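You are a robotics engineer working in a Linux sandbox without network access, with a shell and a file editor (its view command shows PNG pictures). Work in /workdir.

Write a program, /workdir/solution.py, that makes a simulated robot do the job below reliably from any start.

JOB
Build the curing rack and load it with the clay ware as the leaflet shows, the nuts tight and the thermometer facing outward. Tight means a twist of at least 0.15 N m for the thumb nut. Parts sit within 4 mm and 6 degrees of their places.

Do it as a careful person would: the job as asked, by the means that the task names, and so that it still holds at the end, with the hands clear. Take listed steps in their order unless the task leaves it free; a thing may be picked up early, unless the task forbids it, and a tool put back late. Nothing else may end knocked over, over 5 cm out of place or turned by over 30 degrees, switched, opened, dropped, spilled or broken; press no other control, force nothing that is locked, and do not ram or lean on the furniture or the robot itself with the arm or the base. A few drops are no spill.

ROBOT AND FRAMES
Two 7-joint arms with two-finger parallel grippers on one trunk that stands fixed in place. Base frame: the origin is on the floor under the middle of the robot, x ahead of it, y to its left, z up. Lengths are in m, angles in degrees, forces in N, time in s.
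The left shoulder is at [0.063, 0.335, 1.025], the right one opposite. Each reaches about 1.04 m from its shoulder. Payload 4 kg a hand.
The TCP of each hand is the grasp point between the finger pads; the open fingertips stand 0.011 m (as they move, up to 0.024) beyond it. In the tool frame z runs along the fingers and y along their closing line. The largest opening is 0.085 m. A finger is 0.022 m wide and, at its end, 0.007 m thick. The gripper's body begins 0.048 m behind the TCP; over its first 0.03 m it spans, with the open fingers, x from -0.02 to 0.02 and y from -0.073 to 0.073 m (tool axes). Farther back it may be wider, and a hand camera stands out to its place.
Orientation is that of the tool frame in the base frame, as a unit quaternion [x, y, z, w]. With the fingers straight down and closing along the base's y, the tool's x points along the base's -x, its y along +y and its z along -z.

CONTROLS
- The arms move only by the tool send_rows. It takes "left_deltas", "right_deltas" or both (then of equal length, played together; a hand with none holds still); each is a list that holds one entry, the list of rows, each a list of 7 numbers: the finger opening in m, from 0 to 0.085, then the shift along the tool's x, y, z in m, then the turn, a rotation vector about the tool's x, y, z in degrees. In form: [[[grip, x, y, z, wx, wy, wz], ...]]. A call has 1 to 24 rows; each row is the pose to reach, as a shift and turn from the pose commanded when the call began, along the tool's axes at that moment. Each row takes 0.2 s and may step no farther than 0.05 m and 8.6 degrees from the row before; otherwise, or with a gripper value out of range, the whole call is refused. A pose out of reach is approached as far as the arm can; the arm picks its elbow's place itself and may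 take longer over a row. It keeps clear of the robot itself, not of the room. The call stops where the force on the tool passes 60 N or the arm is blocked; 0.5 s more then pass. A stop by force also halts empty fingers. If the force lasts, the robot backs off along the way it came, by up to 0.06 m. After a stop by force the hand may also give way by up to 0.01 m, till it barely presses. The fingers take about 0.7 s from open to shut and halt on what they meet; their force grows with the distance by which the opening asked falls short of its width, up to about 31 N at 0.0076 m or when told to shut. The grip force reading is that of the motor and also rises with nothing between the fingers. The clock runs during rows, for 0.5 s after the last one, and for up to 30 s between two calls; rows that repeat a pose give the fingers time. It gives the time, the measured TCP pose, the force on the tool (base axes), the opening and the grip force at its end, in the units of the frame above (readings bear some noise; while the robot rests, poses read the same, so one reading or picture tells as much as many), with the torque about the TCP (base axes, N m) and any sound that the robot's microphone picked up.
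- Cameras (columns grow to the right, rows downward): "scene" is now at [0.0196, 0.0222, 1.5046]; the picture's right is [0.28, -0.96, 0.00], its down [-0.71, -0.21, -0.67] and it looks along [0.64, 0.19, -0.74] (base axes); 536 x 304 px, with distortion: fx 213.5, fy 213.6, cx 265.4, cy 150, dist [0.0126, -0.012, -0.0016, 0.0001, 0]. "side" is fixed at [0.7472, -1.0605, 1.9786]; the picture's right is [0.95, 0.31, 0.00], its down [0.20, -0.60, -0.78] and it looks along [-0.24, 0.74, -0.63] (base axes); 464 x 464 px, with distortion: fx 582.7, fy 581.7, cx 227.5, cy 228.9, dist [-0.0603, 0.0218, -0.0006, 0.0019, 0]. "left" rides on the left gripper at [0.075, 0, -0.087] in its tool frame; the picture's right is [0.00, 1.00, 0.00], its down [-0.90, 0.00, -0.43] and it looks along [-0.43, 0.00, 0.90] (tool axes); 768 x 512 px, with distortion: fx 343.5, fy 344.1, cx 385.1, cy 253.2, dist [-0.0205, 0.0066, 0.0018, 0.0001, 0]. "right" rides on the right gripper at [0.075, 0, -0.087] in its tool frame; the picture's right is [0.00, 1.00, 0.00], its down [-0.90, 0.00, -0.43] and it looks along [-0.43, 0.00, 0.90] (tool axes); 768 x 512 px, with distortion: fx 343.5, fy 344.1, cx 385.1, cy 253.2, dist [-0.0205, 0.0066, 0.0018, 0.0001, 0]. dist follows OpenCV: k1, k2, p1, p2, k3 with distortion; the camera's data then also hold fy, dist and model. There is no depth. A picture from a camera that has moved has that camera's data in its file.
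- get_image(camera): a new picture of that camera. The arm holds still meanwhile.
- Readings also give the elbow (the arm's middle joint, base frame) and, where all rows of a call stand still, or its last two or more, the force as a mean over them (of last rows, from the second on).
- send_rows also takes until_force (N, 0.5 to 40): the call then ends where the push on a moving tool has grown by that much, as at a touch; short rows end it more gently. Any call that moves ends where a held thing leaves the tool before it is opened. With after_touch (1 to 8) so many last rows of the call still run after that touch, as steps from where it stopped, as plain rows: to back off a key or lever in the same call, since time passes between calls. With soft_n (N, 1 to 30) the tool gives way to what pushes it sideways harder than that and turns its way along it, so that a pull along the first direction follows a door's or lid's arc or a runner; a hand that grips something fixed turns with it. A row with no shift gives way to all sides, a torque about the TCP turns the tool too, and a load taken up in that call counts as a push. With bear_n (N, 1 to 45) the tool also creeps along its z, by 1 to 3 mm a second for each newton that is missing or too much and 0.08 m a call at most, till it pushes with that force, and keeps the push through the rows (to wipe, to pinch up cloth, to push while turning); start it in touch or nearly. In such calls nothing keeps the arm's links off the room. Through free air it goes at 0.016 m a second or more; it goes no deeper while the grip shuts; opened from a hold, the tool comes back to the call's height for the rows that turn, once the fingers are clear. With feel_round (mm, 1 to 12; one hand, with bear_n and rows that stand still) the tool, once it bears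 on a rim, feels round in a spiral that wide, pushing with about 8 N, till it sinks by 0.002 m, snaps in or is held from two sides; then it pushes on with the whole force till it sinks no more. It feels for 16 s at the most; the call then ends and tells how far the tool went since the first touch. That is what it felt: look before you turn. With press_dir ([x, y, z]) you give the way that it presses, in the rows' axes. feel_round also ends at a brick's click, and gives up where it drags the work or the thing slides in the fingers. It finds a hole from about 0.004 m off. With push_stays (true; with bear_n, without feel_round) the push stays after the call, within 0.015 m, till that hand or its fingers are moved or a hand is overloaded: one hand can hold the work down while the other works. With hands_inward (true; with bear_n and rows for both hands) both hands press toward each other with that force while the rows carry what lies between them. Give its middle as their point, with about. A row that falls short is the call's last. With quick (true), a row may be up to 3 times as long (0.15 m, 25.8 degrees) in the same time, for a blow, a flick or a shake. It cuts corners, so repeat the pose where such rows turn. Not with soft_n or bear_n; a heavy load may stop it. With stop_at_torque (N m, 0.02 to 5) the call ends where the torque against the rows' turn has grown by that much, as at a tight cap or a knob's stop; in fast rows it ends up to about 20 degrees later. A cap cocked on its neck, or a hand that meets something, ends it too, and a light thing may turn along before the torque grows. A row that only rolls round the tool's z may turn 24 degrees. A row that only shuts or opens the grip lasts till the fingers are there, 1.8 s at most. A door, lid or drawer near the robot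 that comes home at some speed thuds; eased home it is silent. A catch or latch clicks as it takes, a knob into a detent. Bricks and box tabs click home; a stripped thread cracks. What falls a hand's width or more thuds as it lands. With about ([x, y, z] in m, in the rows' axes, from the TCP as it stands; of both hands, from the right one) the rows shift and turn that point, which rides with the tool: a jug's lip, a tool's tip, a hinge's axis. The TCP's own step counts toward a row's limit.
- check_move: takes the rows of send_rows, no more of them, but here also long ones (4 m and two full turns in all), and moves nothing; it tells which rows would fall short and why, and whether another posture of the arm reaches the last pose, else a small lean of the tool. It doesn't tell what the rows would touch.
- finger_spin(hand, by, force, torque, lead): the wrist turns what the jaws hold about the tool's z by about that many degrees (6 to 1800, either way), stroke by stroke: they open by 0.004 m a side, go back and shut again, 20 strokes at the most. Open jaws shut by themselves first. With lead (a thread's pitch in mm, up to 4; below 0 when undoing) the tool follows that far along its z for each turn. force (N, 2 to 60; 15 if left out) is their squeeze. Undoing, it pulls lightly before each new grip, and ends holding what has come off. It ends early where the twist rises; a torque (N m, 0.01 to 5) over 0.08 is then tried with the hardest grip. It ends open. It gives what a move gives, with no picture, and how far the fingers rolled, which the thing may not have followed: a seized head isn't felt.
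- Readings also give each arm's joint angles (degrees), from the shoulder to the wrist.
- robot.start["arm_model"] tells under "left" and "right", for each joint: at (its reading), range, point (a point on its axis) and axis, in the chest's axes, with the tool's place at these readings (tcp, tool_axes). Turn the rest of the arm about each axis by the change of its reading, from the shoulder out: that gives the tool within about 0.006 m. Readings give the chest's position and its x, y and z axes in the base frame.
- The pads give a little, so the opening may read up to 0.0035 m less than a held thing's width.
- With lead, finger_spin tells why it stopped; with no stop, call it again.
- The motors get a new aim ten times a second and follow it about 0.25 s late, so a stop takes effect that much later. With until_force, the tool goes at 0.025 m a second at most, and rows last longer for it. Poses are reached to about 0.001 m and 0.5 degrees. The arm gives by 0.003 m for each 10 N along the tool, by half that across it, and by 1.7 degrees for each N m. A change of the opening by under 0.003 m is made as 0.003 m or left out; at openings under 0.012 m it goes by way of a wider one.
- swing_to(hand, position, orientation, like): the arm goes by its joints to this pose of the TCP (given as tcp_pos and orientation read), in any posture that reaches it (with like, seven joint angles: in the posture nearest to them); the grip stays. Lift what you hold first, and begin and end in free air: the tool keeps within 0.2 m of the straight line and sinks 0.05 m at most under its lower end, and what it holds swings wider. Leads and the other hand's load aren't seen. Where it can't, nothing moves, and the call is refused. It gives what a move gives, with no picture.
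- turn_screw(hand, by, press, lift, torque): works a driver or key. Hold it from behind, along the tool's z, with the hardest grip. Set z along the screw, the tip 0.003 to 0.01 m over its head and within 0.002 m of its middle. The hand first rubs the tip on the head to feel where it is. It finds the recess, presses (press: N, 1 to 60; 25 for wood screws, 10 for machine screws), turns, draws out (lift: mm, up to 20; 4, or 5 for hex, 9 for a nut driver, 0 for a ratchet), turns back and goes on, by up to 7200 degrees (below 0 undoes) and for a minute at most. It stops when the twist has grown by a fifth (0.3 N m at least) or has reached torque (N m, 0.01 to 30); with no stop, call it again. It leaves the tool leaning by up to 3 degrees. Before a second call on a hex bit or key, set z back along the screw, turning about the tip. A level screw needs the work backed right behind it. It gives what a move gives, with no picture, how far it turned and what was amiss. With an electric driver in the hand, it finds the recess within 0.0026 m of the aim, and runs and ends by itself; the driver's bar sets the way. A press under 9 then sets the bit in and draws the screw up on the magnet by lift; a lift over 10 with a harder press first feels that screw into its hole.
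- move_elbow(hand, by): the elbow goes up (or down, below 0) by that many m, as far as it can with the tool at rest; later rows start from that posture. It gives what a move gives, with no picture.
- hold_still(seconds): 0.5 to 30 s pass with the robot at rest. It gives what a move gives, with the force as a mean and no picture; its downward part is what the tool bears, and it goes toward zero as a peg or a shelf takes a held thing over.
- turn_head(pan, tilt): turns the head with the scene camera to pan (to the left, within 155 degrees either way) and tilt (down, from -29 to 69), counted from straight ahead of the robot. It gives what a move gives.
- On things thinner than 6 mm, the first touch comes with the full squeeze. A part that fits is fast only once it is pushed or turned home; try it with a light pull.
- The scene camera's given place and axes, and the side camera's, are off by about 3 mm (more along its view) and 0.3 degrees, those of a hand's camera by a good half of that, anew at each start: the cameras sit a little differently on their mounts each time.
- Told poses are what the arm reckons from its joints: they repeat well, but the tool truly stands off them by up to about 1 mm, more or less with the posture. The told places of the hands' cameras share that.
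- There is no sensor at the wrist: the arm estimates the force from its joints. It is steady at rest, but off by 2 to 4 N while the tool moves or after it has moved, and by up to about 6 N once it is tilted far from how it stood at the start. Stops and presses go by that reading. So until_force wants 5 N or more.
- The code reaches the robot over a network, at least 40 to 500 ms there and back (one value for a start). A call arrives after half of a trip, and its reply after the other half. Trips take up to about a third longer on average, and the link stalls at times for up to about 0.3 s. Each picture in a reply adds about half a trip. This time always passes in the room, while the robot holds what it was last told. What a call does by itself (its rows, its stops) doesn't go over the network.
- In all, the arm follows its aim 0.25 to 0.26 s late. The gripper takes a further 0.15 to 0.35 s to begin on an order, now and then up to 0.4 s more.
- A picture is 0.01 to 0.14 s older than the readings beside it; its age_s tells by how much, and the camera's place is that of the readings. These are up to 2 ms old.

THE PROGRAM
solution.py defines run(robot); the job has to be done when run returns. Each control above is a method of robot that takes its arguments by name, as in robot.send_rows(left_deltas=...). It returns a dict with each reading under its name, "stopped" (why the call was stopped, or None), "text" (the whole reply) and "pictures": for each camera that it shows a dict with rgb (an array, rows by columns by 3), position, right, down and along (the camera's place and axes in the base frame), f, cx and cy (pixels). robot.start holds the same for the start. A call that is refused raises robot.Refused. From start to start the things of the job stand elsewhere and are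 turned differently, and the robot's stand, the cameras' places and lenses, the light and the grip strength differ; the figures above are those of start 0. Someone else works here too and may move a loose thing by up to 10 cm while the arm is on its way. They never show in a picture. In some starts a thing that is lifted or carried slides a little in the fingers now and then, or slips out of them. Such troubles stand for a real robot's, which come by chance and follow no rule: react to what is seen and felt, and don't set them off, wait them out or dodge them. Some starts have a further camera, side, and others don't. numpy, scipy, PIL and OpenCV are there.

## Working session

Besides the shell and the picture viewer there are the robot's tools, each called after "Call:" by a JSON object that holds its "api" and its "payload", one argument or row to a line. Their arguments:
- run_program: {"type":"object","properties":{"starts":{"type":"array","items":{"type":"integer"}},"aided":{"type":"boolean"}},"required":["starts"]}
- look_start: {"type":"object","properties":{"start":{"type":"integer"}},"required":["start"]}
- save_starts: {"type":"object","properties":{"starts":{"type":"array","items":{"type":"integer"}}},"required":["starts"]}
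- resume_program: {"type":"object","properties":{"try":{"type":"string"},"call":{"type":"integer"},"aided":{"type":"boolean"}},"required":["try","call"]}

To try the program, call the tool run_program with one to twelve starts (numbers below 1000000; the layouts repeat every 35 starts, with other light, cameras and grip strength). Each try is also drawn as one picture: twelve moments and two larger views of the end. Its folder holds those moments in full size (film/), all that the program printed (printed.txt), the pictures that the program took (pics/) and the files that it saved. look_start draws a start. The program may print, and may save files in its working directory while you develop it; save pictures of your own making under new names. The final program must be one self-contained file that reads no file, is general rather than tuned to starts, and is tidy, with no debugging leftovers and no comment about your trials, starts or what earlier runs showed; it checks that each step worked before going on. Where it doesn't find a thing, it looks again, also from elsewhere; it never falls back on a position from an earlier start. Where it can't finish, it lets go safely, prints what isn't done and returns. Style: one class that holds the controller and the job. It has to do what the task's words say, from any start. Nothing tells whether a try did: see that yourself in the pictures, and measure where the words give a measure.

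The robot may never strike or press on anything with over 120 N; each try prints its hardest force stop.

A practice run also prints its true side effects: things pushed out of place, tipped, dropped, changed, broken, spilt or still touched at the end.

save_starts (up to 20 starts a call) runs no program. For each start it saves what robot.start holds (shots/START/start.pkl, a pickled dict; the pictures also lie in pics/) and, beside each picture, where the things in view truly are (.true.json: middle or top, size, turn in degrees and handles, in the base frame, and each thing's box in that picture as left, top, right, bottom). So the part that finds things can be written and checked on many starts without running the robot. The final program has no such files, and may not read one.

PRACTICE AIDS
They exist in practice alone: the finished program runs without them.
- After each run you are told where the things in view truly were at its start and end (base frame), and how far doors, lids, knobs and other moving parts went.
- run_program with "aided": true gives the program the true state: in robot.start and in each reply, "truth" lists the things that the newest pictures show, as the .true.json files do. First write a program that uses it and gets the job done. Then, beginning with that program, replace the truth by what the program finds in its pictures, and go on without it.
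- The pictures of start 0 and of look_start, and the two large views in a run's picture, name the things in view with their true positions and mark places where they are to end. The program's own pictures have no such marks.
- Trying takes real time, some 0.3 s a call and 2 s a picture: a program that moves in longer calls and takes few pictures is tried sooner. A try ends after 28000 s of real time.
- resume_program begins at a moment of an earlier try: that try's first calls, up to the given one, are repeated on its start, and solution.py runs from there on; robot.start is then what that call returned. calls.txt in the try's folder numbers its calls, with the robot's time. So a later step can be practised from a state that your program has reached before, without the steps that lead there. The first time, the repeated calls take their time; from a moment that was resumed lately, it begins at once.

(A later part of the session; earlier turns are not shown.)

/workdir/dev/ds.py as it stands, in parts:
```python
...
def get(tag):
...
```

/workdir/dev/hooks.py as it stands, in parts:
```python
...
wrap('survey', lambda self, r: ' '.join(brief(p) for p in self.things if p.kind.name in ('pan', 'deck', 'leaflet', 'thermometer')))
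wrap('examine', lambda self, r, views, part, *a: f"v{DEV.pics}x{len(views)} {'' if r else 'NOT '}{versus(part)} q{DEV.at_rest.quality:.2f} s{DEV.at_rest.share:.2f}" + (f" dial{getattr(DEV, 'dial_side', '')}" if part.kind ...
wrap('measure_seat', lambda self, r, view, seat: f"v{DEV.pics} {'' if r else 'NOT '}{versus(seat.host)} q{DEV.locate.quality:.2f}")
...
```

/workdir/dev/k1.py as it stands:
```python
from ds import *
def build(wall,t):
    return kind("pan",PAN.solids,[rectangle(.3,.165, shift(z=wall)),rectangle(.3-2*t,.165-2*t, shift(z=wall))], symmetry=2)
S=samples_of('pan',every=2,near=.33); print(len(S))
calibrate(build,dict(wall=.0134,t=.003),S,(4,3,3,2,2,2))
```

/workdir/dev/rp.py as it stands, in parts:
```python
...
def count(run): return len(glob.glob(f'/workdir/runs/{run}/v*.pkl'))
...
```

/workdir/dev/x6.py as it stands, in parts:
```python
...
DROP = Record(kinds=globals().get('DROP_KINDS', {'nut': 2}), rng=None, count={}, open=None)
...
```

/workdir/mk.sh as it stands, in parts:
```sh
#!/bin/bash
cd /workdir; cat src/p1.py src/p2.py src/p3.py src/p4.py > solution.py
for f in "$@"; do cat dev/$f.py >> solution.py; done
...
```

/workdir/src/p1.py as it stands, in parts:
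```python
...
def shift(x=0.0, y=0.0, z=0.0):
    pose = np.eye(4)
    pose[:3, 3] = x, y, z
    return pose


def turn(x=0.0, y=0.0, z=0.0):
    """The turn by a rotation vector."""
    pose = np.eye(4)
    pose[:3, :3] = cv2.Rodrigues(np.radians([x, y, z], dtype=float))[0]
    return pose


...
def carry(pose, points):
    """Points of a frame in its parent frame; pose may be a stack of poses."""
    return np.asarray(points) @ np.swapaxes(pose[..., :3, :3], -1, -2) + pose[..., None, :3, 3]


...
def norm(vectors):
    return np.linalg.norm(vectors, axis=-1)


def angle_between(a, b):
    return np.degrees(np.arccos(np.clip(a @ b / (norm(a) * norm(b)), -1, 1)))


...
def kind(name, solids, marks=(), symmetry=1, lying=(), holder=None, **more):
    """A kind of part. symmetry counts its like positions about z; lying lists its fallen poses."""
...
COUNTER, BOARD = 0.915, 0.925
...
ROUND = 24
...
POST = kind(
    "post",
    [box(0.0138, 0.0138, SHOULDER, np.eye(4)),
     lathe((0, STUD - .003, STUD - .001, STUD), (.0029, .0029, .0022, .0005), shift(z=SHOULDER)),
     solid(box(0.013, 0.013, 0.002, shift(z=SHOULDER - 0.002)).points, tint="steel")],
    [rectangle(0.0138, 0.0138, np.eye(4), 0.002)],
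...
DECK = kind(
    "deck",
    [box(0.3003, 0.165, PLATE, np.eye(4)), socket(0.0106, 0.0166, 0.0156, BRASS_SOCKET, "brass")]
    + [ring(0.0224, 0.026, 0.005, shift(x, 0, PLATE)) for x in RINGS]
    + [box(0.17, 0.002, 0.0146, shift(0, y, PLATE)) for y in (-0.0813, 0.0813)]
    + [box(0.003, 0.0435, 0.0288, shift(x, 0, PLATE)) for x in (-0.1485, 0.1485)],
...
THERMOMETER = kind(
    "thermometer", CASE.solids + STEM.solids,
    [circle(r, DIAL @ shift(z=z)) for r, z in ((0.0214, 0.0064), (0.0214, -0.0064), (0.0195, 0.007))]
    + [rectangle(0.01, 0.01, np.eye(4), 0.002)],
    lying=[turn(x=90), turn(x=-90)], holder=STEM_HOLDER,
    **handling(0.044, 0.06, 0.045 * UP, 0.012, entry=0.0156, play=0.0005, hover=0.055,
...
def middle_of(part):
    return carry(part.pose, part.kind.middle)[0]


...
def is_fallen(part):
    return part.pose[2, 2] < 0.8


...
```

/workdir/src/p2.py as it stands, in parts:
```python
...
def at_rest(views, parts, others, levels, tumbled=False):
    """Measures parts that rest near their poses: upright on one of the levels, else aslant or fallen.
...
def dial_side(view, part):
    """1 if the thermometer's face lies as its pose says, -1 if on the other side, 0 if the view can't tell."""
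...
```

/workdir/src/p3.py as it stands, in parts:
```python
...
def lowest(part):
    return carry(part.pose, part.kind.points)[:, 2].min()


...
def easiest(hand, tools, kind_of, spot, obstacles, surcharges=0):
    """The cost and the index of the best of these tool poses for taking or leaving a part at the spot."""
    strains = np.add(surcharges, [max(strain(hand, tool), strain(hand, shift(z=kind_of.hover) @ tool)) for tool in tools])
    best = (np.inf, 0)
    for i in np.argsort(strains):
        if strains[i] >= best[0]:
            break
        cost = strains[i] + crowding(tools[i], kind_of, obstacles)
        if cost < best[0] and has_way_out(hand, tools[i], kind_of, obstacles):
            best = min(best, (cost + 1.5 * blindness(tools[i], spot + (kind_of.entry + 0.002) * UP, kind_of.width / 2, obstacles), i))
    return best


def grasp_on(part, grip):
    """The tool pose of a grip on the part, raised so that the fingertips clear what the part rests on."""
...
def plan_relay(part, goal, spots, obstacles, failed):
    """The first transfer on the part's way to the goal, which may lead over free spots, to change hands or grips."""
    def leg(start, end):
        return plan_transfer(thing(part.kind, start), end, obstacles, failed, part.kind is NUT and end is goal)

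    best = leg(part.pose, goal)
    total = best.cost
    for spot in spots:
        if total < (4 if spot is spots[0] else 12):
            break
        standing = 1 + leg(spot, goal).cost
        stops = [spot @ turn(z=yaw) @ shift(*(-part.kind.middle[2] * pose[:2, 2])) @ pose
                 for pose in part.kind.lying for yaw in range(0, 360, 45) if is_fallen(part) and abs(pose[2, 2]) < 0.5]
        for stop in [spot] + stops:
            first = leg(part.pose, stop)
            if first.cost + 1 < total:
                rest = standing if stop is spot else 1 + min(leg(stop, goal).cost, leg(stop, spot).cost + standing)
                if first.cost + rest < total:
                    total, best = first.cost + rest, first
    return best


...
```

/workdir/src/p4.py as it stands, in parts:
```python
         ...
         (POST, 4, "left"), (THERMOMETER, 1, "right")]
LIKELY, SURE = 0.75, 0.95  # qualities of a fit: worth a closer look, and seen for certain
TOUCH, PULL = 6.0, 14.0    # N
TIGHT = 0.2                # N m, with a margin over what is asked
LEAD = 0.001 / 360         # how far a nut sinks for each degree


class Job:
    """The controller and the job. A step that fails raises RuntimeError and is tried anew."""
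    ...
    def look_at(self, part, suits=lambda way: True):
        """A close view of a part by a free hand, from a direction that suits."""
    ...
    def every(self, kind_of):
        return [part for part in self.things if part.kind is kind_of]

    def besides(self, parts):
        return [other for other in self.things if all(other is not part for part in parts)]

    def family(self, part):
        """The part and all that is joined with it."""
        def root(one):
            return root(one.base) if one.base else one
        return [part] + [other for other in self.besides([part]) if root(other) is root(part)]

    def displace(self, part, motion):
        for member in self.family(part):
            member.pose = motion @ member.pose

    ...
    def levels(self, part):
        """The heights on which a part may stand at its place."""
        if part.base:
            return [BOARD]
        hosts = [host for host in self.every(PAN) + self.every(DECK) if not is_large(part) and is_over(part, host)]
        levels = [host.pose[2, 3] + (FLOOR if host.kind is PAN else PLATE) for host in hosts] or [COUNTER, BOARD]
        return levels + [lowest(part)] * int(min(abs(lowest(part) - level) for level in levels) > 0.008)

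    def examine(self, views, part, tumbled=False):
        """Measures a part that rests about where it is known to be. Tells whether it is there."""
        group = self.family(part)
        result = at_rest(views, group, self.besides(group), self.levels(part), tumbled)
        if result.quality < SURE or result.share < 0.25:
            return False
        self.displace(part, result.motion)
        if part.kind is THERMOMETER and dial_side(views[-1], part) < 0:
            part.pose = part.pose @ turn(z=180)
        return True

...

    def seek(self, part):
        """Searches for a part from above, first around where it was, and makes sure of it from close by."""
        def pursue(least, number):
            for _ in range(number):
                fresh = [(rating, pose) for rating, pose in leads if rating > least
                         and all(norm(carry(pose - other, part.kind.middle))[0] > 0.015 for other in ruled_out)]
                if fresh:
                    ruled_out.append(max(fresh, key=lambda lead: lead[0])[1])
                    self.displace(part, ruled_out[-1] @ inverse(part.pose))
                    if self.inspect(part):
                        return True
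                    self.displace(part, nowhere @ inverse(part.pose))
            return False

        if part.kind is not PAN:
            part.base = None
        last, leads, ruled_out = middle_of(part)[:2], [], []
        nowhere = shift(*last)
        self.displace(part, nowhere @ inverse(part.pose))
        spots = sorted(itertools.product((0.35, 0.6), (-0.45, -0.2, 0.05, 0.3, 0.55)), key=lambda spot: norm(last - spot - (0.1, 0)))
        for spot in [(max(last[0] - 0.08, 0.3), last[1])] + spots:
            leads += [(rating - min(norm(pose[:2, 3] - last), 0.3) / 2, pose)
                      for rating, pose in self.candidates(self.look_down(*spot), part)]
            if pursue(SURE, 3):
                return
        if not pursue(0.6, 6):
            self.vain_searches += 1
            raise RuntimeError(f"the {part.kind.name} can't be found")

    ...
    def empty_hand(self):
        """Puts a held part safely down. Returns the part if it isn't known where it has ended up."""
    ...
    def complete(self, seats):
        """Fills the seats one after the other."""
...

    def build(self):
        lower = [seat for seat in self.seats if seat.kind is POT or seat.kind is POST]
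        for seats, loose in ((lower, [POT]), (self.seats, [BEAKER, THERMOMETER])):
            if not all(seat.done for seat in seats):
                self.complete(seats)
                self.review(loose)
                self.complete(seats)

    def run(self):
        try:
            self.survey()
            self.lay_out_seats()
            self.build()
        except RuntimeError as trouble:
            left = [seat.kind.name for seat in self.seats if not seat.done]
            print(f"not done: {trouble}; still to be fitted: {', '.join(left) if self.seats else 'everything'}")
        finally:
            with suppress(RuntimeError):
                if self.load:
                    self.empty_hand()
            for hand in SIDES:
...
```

```bash
cd /workdir; python3 - <<'E'
p=open('src/p4.py').read()
old=p[p.index('    def examine(self'):p.index('    def seek(self')]
new='''    def examine(self, views, part, tumbled=False, least=SURE):
        """Measures a part that rests about where it is known to be. Tells whether it is there."""
        group = self.family(part)
        result = at_rest(views, group, self.besides(group), self.levels(part), tumbled)
        if result.quality < least or result.share < 0.25:
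            return False
        self.displace(part, result.motion)
        if is_fallen(part):
            part.pose = shift(z=max(COUNTER - lowest(part), 0)) @ part.pose
        if part.kind is THERMOMETER and dial_side(views[-1], part) < 0:
            part.pose = part.pose @ turn(z=180)
        return True

    def inspect(self, part, views=(), least=SURE):
        """Examines a part closely from two directions, of which one may be given. Tells whether it is there."""
        views = list(views) or [self.look_at(part)]
        if views[0] is None or not self.examine(views, part, True):
            return False
        second = self.look_at(part, lambda way: angle_between(way, views[0].eye - middle_of(part)) > 28)
        return second is None or self.examine(views + [second], part, True, least)

'''
p=p.replace(old,new)
p=p.replace('''                    if self.inspect(part):
                        return True''','''                    if self.inspect(part, least=CLEAR if part.kind.symmetry == ROUND else SURE):
                        return True''')
p=p.replace('''LIKELY, SURE = 0.75, 0.95  # qualities of a fit: worth a closer look, and seen for certain
TOUCH, PULL = 6.0, 14.0    # N
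TIGHT = 0.2                # N m, with a margin over what is asked
LEAD = 0.001 / 360         # how far a nut sinks for each degree
''','''LIKELY, SURE, CLEAR = 0.75, 0.95, 1.3  # qualities of a fit: worth a closer look, seen, seen beyond mistake
TOUCH, PULL = 6.0, 14.0                # N
TIGHT = 0.2                            # N m, with a margin over what is asked
LEAD = 0.001 / 360                     # how far a nut sinks for each degree
''')
open('src/p4.py','w').write(p)
p=open('src/p3.py').read()
old=p[p.index('        stops = [spot @ turn'):p.index('    return best\n\n\ndef route')]
new='''        stops = [spot @ turn(z=yaw) @ shift(*(-part.kind.middle[2] * pose[:2, 2])) @ pose
                 for pose in part.kind.lying for yaw in range(0, 360, 45) if is_fallen(part) and abs(pose[2, 2]) < 0.5]
        for stop in [spot] + [one for one in stops if norm(carry(one - part.pose, part.kind.points)).max() > 0.01]:
            first = leg(part.pose, stop)
            if first.cost + 1 < total:
                rest = standing if stop is spot else 1 + min(leg(stop, goal).cost, leg(stop, spot).cost + standing)
                if first.cost + rest < total:
                    total, best = first.cost + rest, first
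'''
p=p.replace(old,new)
open('src/p3.py','w').write(p)
p=open('dev/x6.py').read()
p=p[:p.index('def build(self):')]+'''def build(self):
    last = max(i for i, s in enumerate(self.seats) if s.kind.name in DROP.kinds)
    for seat in self.seats[:last + 1]:
        if seat.kind.name in globals().get('SKIP', ()): continue
        try:
            self.complete([seat])
        except RuntimeError as e:
            print('FAILED', e)
            loose = [p for p in self.every(seat.kind) if all(p is not s.part for s in self.seats)]
            bad = max(loose, key=lambda p: DROP.count.get(id(p), 0))
            if seat.kind is DECK or (seat.kind is POST and last > 6): return
            self.vain_searches = 0
            if self.load: self.empty_hand()
            self.things = self.besides([bad])
        self.vain_searches = 1
Job.build = build
_print = print
def print(*a, **k):
    if 'not in the fingers' not in str(a[0]): _print(*a, **k)
'''
open('dev/x6.py','w').write(p)
open('dev/k1.py','w').write("\nDROP_KINDS={'pot':1,'post':1}\n")
p=open('dev/hooks.py').read()
p=p.replace("lambda self, r, views, part, *a: f","lambda self, r, views, part, *a, **k: f")
open('dev/hooks.py','w').write(p)
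E
./mk.sh; cd dev; export OMP_NUM_THREADS=1 OPENBLAS_NUM_THREADS=1; python3 dry.py 0 14 | cut -c1-220; cd ..; ./mk.sh hooks k1 x6
```

```text
0 potL0 potR10 potR20 pstL0 pstL0 pstL10 pstL20 decL0 nutR0 nutL0/180 nutR0 nutL0/180 nutR0/180 nutR0/180 beaL20 beaR20 beaR10 theR28 | t978 cpu11 span0.726 j7 140 room 12 nut
14 potR10 potR0 potR10 pstL20 pstL10 pstL10 pstL20 decL0 nutR0 nutL0/180 nutR0/180 nutR0/180 nutR0/180 beaR20 beaR10 beaR10 theR20 | t926 cpu9 span0.736 j7 120 room 12 nut
```

Call:
{"api": "run_program", "payload": {
  "starts": [3,20],
  "aided": true
}}

```text
start 3: the program ran to its end; ended at 1879 s after 871 calls; force stops 0; side effects: cure board b tipped; cure board b on the floor; cure nut0 on the floor; cure nut1 on the floor; cure nut2 on the floor; cure nut3 on the floor; picture: runs/036_start3/film.png
truly, at the start (base frame, m): blue oven pan middle [0.47, 0.042, 0.929], turned -91.0 degrees; upper deck middle [0.595, 0.342, 0.941], turned 0.0 degrees; square post middle [0.48, 0.467, 0.979], turned -90.0 degrees; square post middle [0.55, 0.467, 0.979], turned -90.0 degrees; square post middle [0.62, 0.467, 0.979], turned -90.0 degrees; square post middle [0.69, 0.467, 0.979], turned -90.0 degrees; little clay pot middle [0.462, -0.215, 0.955], turned -164.0 degrees; clay beaker middle [0.495, -0.342, 0.951], turned -90.0 degrees; little clay pot middle [0.599, -0.248, 0.955], turned -90.0 degrees; clay beaker middle [0.582, -0.347, 0.951], turned 9.0 degrees; little clay pot middle [0.703, -0.248, 0.955], turned -90.0 degrees; clay beaker middle [0.728, -0.336, 0.951], turned 167.0 degrees; oven thermometer middle [0.73, -0.408, 0.958], turned -90.0 degrees; thumb nut middle [0.485, -0.413, 0.932], turned -90.0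 degrees; thumb nut middle [0.543, -0.413, 0.932], turned -90.0 degrees; thumb nut middle [0.601, -0.413, 0.932], turned -90.0 degrees
truly, at the end (base frame, m): blue oven pan middle [0.529, -0.253, 0.929], turned -70.0 degrees; upper deck middle [0.476, -0.005, 0.941], turned 26.0 degrees; square post middle [0.459, -0.165, 0.931], turned 110.0 degrees; square post middle [0.454, -0.089, 0.949], turned -102.0 degrees; square post middle [0.481, 0.05, 0.943], turned 116.0 degrees; square post middle [0.543, -0.107, 0.973], turned 110.0 degrees; little clay pot middle [0.5, -0.174, 0.949], turned -22.0 degrees; clay beaker middle [9.726, -8.097, -60.013], turned 103.0 degrees; little clay pot middle [0.53, -0.252, 0.949], turned 158.0 degrees; clay beaker middle [9.744, -10.088, -60.022], turned 22.0 degrees; little clay pot middle [0.559, -0.329, 0.949], turned -100.0 degrees; clay beaker middle [9.749, -12.107, -60.026], turned -141.0 degrees; oven thermometer middle [0.649, -0.586, 0.007], turned -27.0 degrees; thumb nut middle [0.315, -1.051, 0.007], turned -173.0 degrees; thumb nut middle [0.485, -0.914, 0.013], turned -165.0 degrees; thumb nut middle [0.234, -0.836, 0.007], turned 131.0 degrees
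 its seat
trying again: no hand can bring the post to its seat
trying again: no hand can bring the post to its seat
trying again: no hand can bring the post to its seat
FAILED a post can't be fitted
seek [0.52 0.26 1.03] post(0.5080,0.2062,0.9308 y76.3 t98.1) err[-0.0,1.2,-1.2 y-12.7 T98] 14s v115-117
trying again: no hand can bring the post to its seat
trying again: no hand can bring the post to its seat
trying again: no hand can bring the post to its seat
trying again: no hand can bring the post to its seat
trying again: no hand can bring the post to its seat
trying again: no hand can bring the post to its seat
trying again: no hand can bring the post to its seat
trying again: no hand can bring the post to its seat
trying again: no hand can bring the post to its seat
trying again: no hand can bring the post to its seat
trying again: no hand can bring the post to its seat
trying again: no hand can bring the post to its seat
trying again: no hand can bring the post to its seat
FAILED a post can't be fitted
seek [0.61 0.38 1.03] post(0.7331,0.4190,0.9730 y-90.0 t177.8) err[43.1,-48.0,-6.0 y0.0 T0] 68s v148-158
trying again: the left arm was stopped on its way: the held thing left the tool
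seek [0.67 0.42 1.03] post(0.5675,0.2372,0.9793 y2.5 t0.0) err[-0.5,1.2,0.3 y-3.5 T0] 18s v163-165
seek None pan(0.4645,-0.1385,0.9275 y96.0 t0.0) err[1.5,1.5,-1.5 y-0.0 T0] 26s v170-172
trying again: the rack was not where it was expected
seek None pan(0.5306,-0.2513,0.9271 y110.5 t0.0) err[1.6,1.7,-1.9 y0.5 T0] 27s v182-184
trying again: the rack was not where it was expected
seek None post(0.5459,0.1165,0.9292 y-54.8 t91.7) err[64.9,66.5,-13.8 y9.2 T102] 40s v205-210
trying again: no hand can bring the post to its seat
seek None post(0.5287,0.1051,0.9321 y111.4 t91.1) err[47.7,55.1,-10.9 y-4.6 T102] 49s v212-217
seek None post(0.4130,0.0522,0.9274 y-53.3 t94.8) err[-68.0,2.2,-15.6 y10.7 T102] 26s v225-227
seek None post(0.4626,-0.1516,0.9327 y-118.5 t81.8) err[3.6,13.4,1.7 y41.5 T96] 21s v233-235
trying again: no hand can bring the post to its seat
trying again: no hand can bring the post to its seat
trying again: no hand can bring the post to its seat
trying again: no hand can bring the post to its seat
trying again: no hand can bring the post to its seat
trying again: no hand can bring the post to its seat
trying again: no hand can bring the post to its seat
trying again: no hand can bring the post to its seat
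FAILED a post can't be fitted
end 1879.2 pics 249 cpu 249

start 20: the program ran to its end; ended at 1615 s after 826 calls; force stops 0; side effects: none; picture: runs/036_start20/film.png
truly, at the start (base frame, m): blue oven pan middle [0.549, 0.005, 0.929], turned -61.0 degrees; upper deck middle [0.656, 0.303, 0.941], turned -2.0 degrees; square post middle [0.545, 0.432, 0.979], turned -92.0 degrees; square post middle [0.615, 0.429, 0.979], turned -92.0 degrees; square post middle [0.685, 0.427, 0.979], turned -92.0 degrees; square post middle [0.755, 0.425, 0.979], turned -92.0 degrees; little clay pot middle [0.535, -0.311, 0.955], turned -90.0 degrees; clay beaker middle [0.534, -0.405, 0.951], turned -90.0 degrees; little clay pot middle [0.639, -0.312, 0.955], turned -90.0 degrees; clay beaker middle [0.638, -0.406, 0.951], turned -90.0 degrees; little clay pot middle [0.743, -0.313, 0.955], turned -90.0 degrees; clay beaker middle [0.742, -0.407, 0.951], turned -90.0 degrees; oven thermometer middle [0.769, -0.473, 0.958], turned -90.0 degrees; thumb nut middle [0.524, -0.476, 0.932], turned -90.0 degrees; thumb nut middle [0.582, -0.477, 0.932], turned -90.0 degrees; thumb nut middle [0.64, -0.477, 0.932], turned -90.0 degrees
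truly, at the end (base frame, m): blue oven pan middle [0.549, 0.005, 0.929], turned -61.0 degrees; upper deck middle [0.656, 0.303, 0.941], turned -2.0 degrees; square post middle [0.557, -0.141, 0.973], turned 118.0 degrees; square post middle [0.619, 0.316, 0.935], turned -178.0 degrees; square post middle [0.566, 0.281, 0.94], turned 162.0 degrees; square post middle [0.66, 0.255, 0.945], turned -176.0 degrees; little clay pot middle [0.508, 0.078, 0.949], turned -171.0 degrees; clay beaker middle [0.534, -0.405, 0.951], turned -90.0 degrees; little clay pot middle [0.549, 0.005, 0.949], turned -68.0 degrees; clay beaker middle [0.638, -0.406, 0.951], turned -90.0 degrees; little clay pot middle [0.589, -0.069, 0.949], turned -67.0 degrees; clay beaker middle [0.742, -0.407, 0.951], turned -90.0 degrees; oven thermometer middle [0.769, -0.473, 0.958], turned -90.0 degrees; thumb nut middle [0.524, -0.476, 0.932], turned -90.0 degrees; thumb nut middle [0.582, -0.477, 0.932], turned -90.0 degrees; thumb nut middle [0.64, -0.477, 0.932], turned -90.0 degrees
seek [ 0.53 -0.22  0.97] pot(0.5511,-0.2313,0.9502 y72.1 t61.3) err[0.1,0.7,-0.8 T61] 15s v10-12
seek [ 0.62 -0.24  0.97] pot(0.6543,-0.1969,0.9452 y180.0 t0.0) err[0.3,1.1,0.2 T0] 13s v22-24
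seek [ 0.7  -0.25  1.  ] pot(0.7290,-0.2799,0.9551 y0.0 t0.0) err[0.0,1.1,0.1 T0] 15s v36-38
seek [0.6  0.15 1.03] post(0.6160,0.1397,0.9225 y-158.3 t89.9) err[-0.0,0.7,0.5 y-33.3 T90] 23s v50-53
FAILED a post can't be fitted
seek [0.6  0.32 1.03] post(0.4994,0.1450,0.9270 y112.0 t91.2) err[-119.6,-171.0,-8.0 y20.0 T90] 13s v126-128
seek None post(0.5698,0.1228,0.9277 y-137.2 t89.0) err[-49.2,-193.2,-7.3 y40.8 T90] 22s v130-133
trying again: no hand can bring the post to its seat
seek None post(0.3196,0.0109,0.9245 y170.4 t87.5) err[-1.4,-0.1,2.5 y35.4 T90] 34s v136-140
seek [0.6  0.27 1.03] post(0.5690,0.2213,0.0542 y-0.0 t0.0) err[-50.0,-94.7,-880.8 y-2.0 T90] 181s v169-194
trying again: the post can't be found
FAILED a post can't be fitted
seek [0.58 0.26 1.03] post(0.5574,-0.1408,0.9731 y26.5 t0.0) err[0.4,0.2,0.1 y-1.5 T0] 42s v198-204
seek None post(0.5574,-0.1408,0.0542 y0.0 t0.0) err[0.4,0.2,-918.8 y-28.0 T0] 210s v206-233
trying again: the post can't be found
FAILED a post can't be fitted
end 1614.6 pics 233 cpu 167
```

View /workdir/runs/036_start3/film.png

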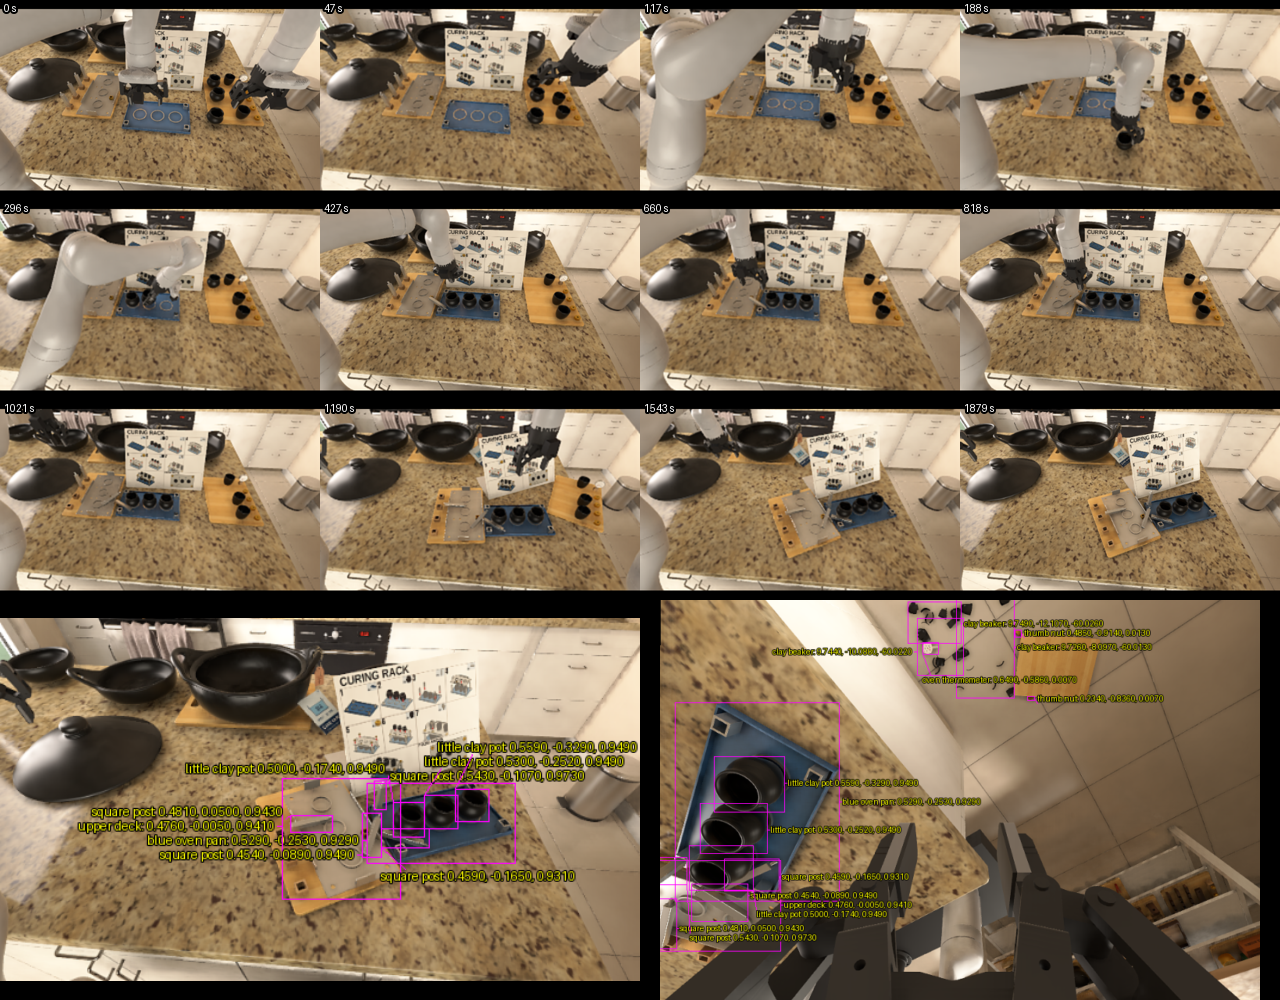

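```bash
cd /workdir; n=$(grep -n "DROP post" runs/036_start3/log.txt | head -1 | cut -d: -f1); sed -n "$n,\$p" runs/036_start3/log.txt | sed 's/the force on the tool changed by as much as was a//' | grep -v -E "measure_seat|until_fo=(6|8|14).0 ->( |None) " | cut -c1-175 | head -75
```

```text
  427.3 c209    DROP post [0.532 0.217 1.077]
  427.3 c209   !! drive RuntimeError('the post is not in the fingers as it should be')
  427.3 c209  empty_hand
  431.6 c211  seek post(0.5500,0.1624,1.0590 y-0.1 t0.1)
  434.6 c213   candidates v60 1.35post(0.5151,0.2384,0.9320 y-113.0 t90.0) 1.26post(0.5807,0.2332,0.9319 y-21.9 t90.0) 1.24post(0.5013,0.2068,0.9792 y67.2 t0.0) 1.13post(0.382
  434.6 c213   inspect post(0.5151,0.2384,0.9320 y-113.0 t90.0)
  439.4 c215    examine v61x1 post(0.5099,0.2386,0.9310 y-127.9 t80.8) err[-3.1,3.6,-10.0 y-37.9 T110] q1.37 s0.74
  444.5 c217    examine v62x2 NOT post(0.5099,0.2386,0.9310 y-127.9 t80.8) err[-3.1,3.6,-10.0 y-37.9 T110] q0.90 s0.62
  444.5 c217   inspect post(0.5807,0.2332,0.9319 y-21.9 t90.0)
  449.6 c219    examine v63x1 post(0.5838,0.2339,0.9319 y-132.5 t92.0) err[70.8,-1.1,-9.1 y-42.5 T110] q1.10 s0.91
  454.8 c221    examine v64x2 NOT post(0.5838,0.2339,0.9319 y-132.5 t92.0) err[70.8,-1.1,-9.1 y-42.5 T110] q0.80 s0.85
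  454.8 c221   inspect post(0.5013,0.2068,0.9792 y67.2 t0.0)
  460.3 c223    examine v65x1 NOT post(0.5013,0.2068,0.9792 y67.2 t0.0) err[-11.7,-28.2,38.2 y-22.8 T110] q0.53 s0.68
  467.7 c227   candidates v66 1.26post(0.5230,0.2488,0.9320 y-116.7 t90.0) 1.16post(0.5644,0.2351,0.9319 y-8.5 t90.0) 0.83post(0.5139,0.0466,0.9792 y-1.4 t0.0) 0.80post(0.4689
  467.7 c227   inspect post(0.5644,0.2351,0.9319 y-8.5 t90.0)
  477.3 c231    examine v67x1 NOT post(0.5644,0.2351,0.9319 y-8.5 t90.0) err[51.4,0.1,-9.1 y-8.5 T110] q0.88 s0.93
  477.3 c231   inspect post(0.3825,0.3988,0.9319 y179.2 t90.0)
  484.5 c235    examine v68x1 post(0.3813,0.3792,0.9301 y129.4 t85.3) err[-131.7,144.2,-10.9 y39.4 T110] q1.01 s1.00
  489.0 c237    examine v69x2 NOT post(0.3813,0.3792,0.9301 y129.4 t85.3) err[-131.7,144.2,-10.9 y39.4 T110] q0.71 s1.00
  494.0 c239   candidates v70 1.08post(0.5990,0.1795,0.9319 y-88.2 t90.0) 1.05post(0.4560,0.2036,0.9319 y-89.7 t90.0) 0.96post(0.5961,0.0407,0.9318 y89.1 t90.0) 0.75post(0.582
  494.0 c239   inspect post(0.5990,0.1795,0.9319 y-88.2 t90.0)
  503.6 c243    examine v71x1 NOT post(0.5990,0.1795,0.9319 y-88.2 t90.0) err[86.0,-55.5,-9.1 y1.8 T110] q0.90 s0.66
  503.6 c243   inspect post(0.4560,0.2036,0.9319 y-89.7 t90.0)
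  506.3 c245    examine v72x1 post(0.4898,0.2140,0.9689 y-91.2 t173.2) err[-23.2,-21.0,27.9 y-1.2 T110] q1.32 s0.93
  511.4 c247    examine v73x2 NOT post(0.4898,0.2140,0.9689 y-91.2 t173.2) err[-23.2,-21.0,27.9 y-1.2 T110] q0.72 s0.82
  519.0 c251   candidates v74 1.27post(0.5611,0.2238,0.9319 y178.8 t90.0) 0.87post(0.8819,0.4072,0.9319 y-87.9 t90.0) 0.74post(0.6196,0.1579,0.9793 y-1.7 t0.0) 0.69post(0.8258
  525.7 c255   candidates v75 1.11post(0.4581,0.2035,0.9319 y-90.3 t90.0) 0.99post(0.4957,0.2085,0.9319 y-92.0 t90.0) 0.92post(0.5757,0.2293,0.9319 y-24.0 t90.0) 0.84post(0.49
  539.5 c262   candidates v76 1.19post(0.5948,-0.0165,0.9319 y88.9 t90.0) 1.08post(0.5094,0.2073,0.9318 y-7.3 t90.0) 0.93post(0.4957,0.1540,0.9319 y46.4 t90.0) 0.88post(0.4749
  539.5 c262   inspect post(0.5948,-0.0165,0.9319 y88.9 t90.0)
  548.0 c266    examine v77x1 post(0.5923,-0.0451,0.9682 y-90.0 t168.3) err[79.3,-280.1,27.2 y-0.0 T110] q1.36 s0.96
  552.5 c268    examine v78x2 post(0.5952,-0.0446,0.9685 y-91.4 t170.2) err[82.2,-279.6,27.5 y-1.4 T110] q1.12 s0.86
  552.5 c268   next_move right cost2.1 pitch120 post(0.3300,0.0000,0.9219 y90.0 t90.0)
  552.5 c268   pick post(0.5952,-0.0446,0.9685 y-91.4 t170.2) right
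  558.9 c270    examine v79x1 post(0.5973,-0.0426,0.9686 y-87.9 t170.4) err[84.3,-277.6,27.6 y2.1 T110] q1.36 s0.83
  563.6 c273    examine v80x2 NOT post(0.5973,-0.0426,0.9686 y-87.9 t170.4) err[84.3,-277.6,27.6 y2.1 T110] q0.95 s0.56
  566.4 c274  fill OPEN post cpu 59
  566.4 c274   next_move right cost2.1 pitch-120 post(0.3300,0.0000,0.9219 y-90.0 t90.0)
  566.4 c274   pick post(0.5973,-0.0426,0.9686 y-87.9 t170.4) right
  576.4 c277    examine v81x1 NOT post(0.5973,-0.0426,0.9686 y-87.9 t170.4) err[84.3,-277.6,27.6 y2.1 T110] q0.89 s0.98
  576.4 c277    seek post(0.5973,-0.0426,0.9686 y-87.9 t170.4)
  583.0 c279     candidates v82 1.08post(0.3991,-0.3246,0.9319 y176.3 t90.0) 1.06post(0.5171,0.2493,0.9318 y-112.9 t90.0) 0.94post(0.5581,0.2274,0.9319 y-16.3 t90.0) 0.75post(
  598.9 c286     candidates v83 1.30post(0.5612,0.2232,0.9319 y179.3 t90.0) 1.13post(0.6472,-0.1012,0.9319 y-15.1 t90.0) 0.92post(0.8816,0.4066,0.9319 y-87.8 t90.0) 0.81post(0
  598.9 c286     inspect post(0.5612,0.2232,0.9319 y179.3 t90.0)
  607.1 c290      examine v84x1 NOT post(0.5612,0.2232,0.9319 y179.3 t90.0) err[48.2,-11.8,-9.1 y-0.7 T110] q0.84 s0.69
  607.1 c290     inspect post(0.6472,-0.1012,0.9319 y-15.1 t90.0)
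  613.9 c294      examine v85x1 NOT post(0.6472,-0.1012,0.9319 y-15.1 t90.0) err[134.2,-336.2,-9.1 y-15.1 T110] q0.71 s0.85
  622.0 c298     candidates v86 1.26post(0.5225,0.2489,0.9319 y-116.2 t90.0) 1.13post(0.5647,0.2375,0.9319 y-6.4 t90.0) 0.97post(0.4873,0.4350,0.9319 y-2.0 t90.0) 0.90post(0.4
  622.0 c298     inspect post(0.5225,0.2489,0.9319 y-116.2 t90.0)
  631.5 c302      examine v87x1 post(0.5149,0.2494,0.9368 y-93.6 t74.3) err[1.9,14.4,-4.2 y-3.6 T110] q1.32 s0.93
  636.7 c304      examine v88x2 post(0.5126,0.2363,0.9391 y84.7 t111.4) err[-0.4,1.3,-1.9 y-5.3 T110] q1.59 s1.00
  636.7 c304  fill OPEN post cpu 68
  636.7 c304    inspect post(0.5126,0.2363,0.9391 y84.7 t111.4)
  645.8 c306     examine v89x1 post(0.5112,0.2369,0.9354 y83.3 t109.1) err[-1.8,1.9,-5.6 y-6.7 T110] q1.33 s0.96
  650.8 c308     examine v90x2 post(0.5125,0.2364,0.9392 y83.6 t111.7) err[-0.5,1.4,-1.8 y-6.4 T110] q1.66 s1.00
  650.8 c308   !! next_move RuntimeError('no hand can bring the post to its seat')
  650.8 c308    inspect post(0.5125,0.2364,0.9392 y83.6 t111.7)
  659.9 c310     examine v91x1 post(0.5109,0.2370,0.9350 y83.6 t108.5) err[-2.1,2.0,-6.0 y-6.4 T110] q1.41 s0.93
  664.9 c312     examine v92x2 post(0.5127,0.2363,0.9396 y83.9 t111.6) err[-0.3,1.3,-1.4 y-6.1 T110] q1.58 s1.00
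  664.9 c312   !! next_move RuntimeError('no hand can bring the post to its seat')
  664.9 c312    inspect post(0.5127,0.2363,0.9396 y83.9 t111.6)
  673.9 c314     examine v93x1 post(0.5113,0.2366,0.9355 y85.6 t109.2) err[-1.7,1.6,-5.5 y-4.4 T110] q1.42 s0.93
  679.0 c316     examine v94x2 post(0.5126,0.2364,0.9386 y83.3 t111.7) err[-0.4,1.4,-2.4 y-6.7 T110] q1.64 s1.00
  679.0 c316   !! next_move RuntimeError('no hand can bring the post to its seat')
  679.0 c316    inspect post(0.5126,0.2364,0.9386 y83.3 t111.7)
  687.9 c318     examine v95x1 post(0.5110,0.2370,0.9351 y83.2 t108.6) err[-2.0,2.0,-5.9 y-6.8 T110] q1.43 s0.93
  692.9 c320     examine v96x2 post(0.5126,0.2365,0.9391 y83.3 t111.7) err[-0.4,1.5,-1.9 y-6.7 T110] q1.63 s1.00
  692.9 c320   !! next_move RuntimeError('no hand can bring the post to its seat')
  692.9 c320    inspect post(0.5126,0.2365,0.9391 y83.3 t111.7)
  701.7 c322     examine v97x1 post(0.5094,0.2375,0.9358 y112.9 t108.1) err[-3.6,2.5,-5.2 y22.9 T110] q1.65 s0.94
  706.7 c324     examine v98x2 post(0.5124,0.2362,0.9396 y83.2 t111.5) err[-0.6,1.2,-1.4 y-6.8 T110] q1.53 s1.00
  706.7 c324   !! next_move RuntimeError('no hand can bring the post to its seat')
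  706.7 c324    inspect post(0.5124,0.2362,0.9396 y83.2 t111.5)
  715.6 c326     examine v99x1 post(0.5109,0.2370,0.9348 y82.7 t108.2) err[-2.1,2.0,-6.2 y-7.3 T110] q1.36 s0.95
  720.7 c328     examine v100x2 post(0.5127,0.2364,0.9396 y83.4 t111.5) err[-0.3,1.4,-1.4 y-6.6 T110] q1.59 s1.00
  720.7 c328   !! next_move RuntimeError('no hand can bring the post to its seat')
```

```bash
cd /workdir; ls; wc -l src/*.py; ls runs | tail -8; cat mk.sh; cat dev/k1.py; cat dev/x6.py
```

```text
dev
mk.sh
pics
runs
shots
solution.py
src
src_v1
src_v2
src_v3
src_v4
src_v5
src_v6
start0
  275 src/p1.py
  437 src/p2.py
  284 src/p3.py
  671 src/p4.py
 1667 total
031_start3
032_start3
033_start3
034_start0
034_start14
035_start14
036_start20
036_start3
#!/bin/bash
cd /workdir; cat src/p1.py src/p2.py src/p3.py src/p4.py > solution.py
for f in "$@"; do cat dev/$f.py >> solution.py; done
python3 -c "import ast;ast.parse(open('solution.py').read())"

DROP_KINDS={'pot':1,'post':1}

# experiment: lets parts fall in mid-carry
DROP = Record(kinds=globals().get('DROP_KINDS', {'nut': 2}), rng=None, count={}, open=None)
_send = Job.send
def send(self, hand, rows, **options):
    load = self.load
    if load and load.hand == hand and not options and len(rows) > 7 and not is_fallen(load.part) and not hasattr(load, 'passed') \
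            and DROP.count.get(id(load.part), 0) < DROP.kinds.get(load.part.kind.name, 0):
        DROP.rng = DROP.rng or np.random.default_rng(int(1e6 * self.things[1].pose[0, 3]) + globals().get('SEED', 0))
        DROP.count[id(load.part)] = DROP.count.get(id(load.part), 0) + 1
        k = DROP.rng.integers(0, len(rows) - 3)
        rows = np.array(rows[:k + 5]); rows[k:, 0] = min(load.part.kind.width + 0.02, 0.085)
        at = self.tool(hand) @ shift(*rows[min(k + 2, len(rows) - 1), 1:4])
        _send(self, hand, rows); _send(self, hand, [[0.0] + [0] * 6] * 2)
        self.picture('scene')
        say('DROP', load.part.kind.name, at[:3, 3].round(3))
        DROP.open = (load.part.kind.name, at[:3, 3].round(2), self.state['clock'], [])
        return 'the held thing left the tool'
    return _send(self, hand, rows, **options)
Job.send = send
_seek = Job.seek
def seek(self, part):
    t0 = self.state['clock']; p0 = DEV.pics
    try:
        _seek(self, part)
    finally:
        print('seek', DROP.open and DROP.open[1], versus(part), f"{self.state['clock'] - t0:.0f}s v{p0 + 1}-{DEV.pics}"); DROP.open = None
Job.seek = seek
def screw_down(self, seat):
    self.jaws(seat.hand, NUT.opening); self.centre_on(seat); print('  on stud', versus(seat.part))
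    self.rise(seat.hand, NUT.hover); seat.done = True
Job.screw_down = screw_down
def build(self):
    last = max(i for i, s in enumerate(self.seats) if s.kind.name in DROP.kinds)
    for seat in self.seats[:last + 1]:
        if seat.kind.name in globals().get('SKIP', ()): continue
        try:
            self.complete([seat])
        except RuntimeError as e:
            print('FAILED', e)
            loose = [p for p in self.every(seat.kind) if all(p is not s.part for s in self.seats)]
            bad = max(loose, key=lambda p: DROP.count.get(id(p), 0))
            if seat.kind is DECK or (seat.kind is POST and last > 6): return
            self.vain_searches = 0
            if self.load: self.empty_hand()
            self.things = self.besides([bad])
        self.vain_searches = 1
Job.build = build
_print = print
def print(*a, **k):
    if 'not in the fingers' not in str(a[0]): _print(*a, **k)
```

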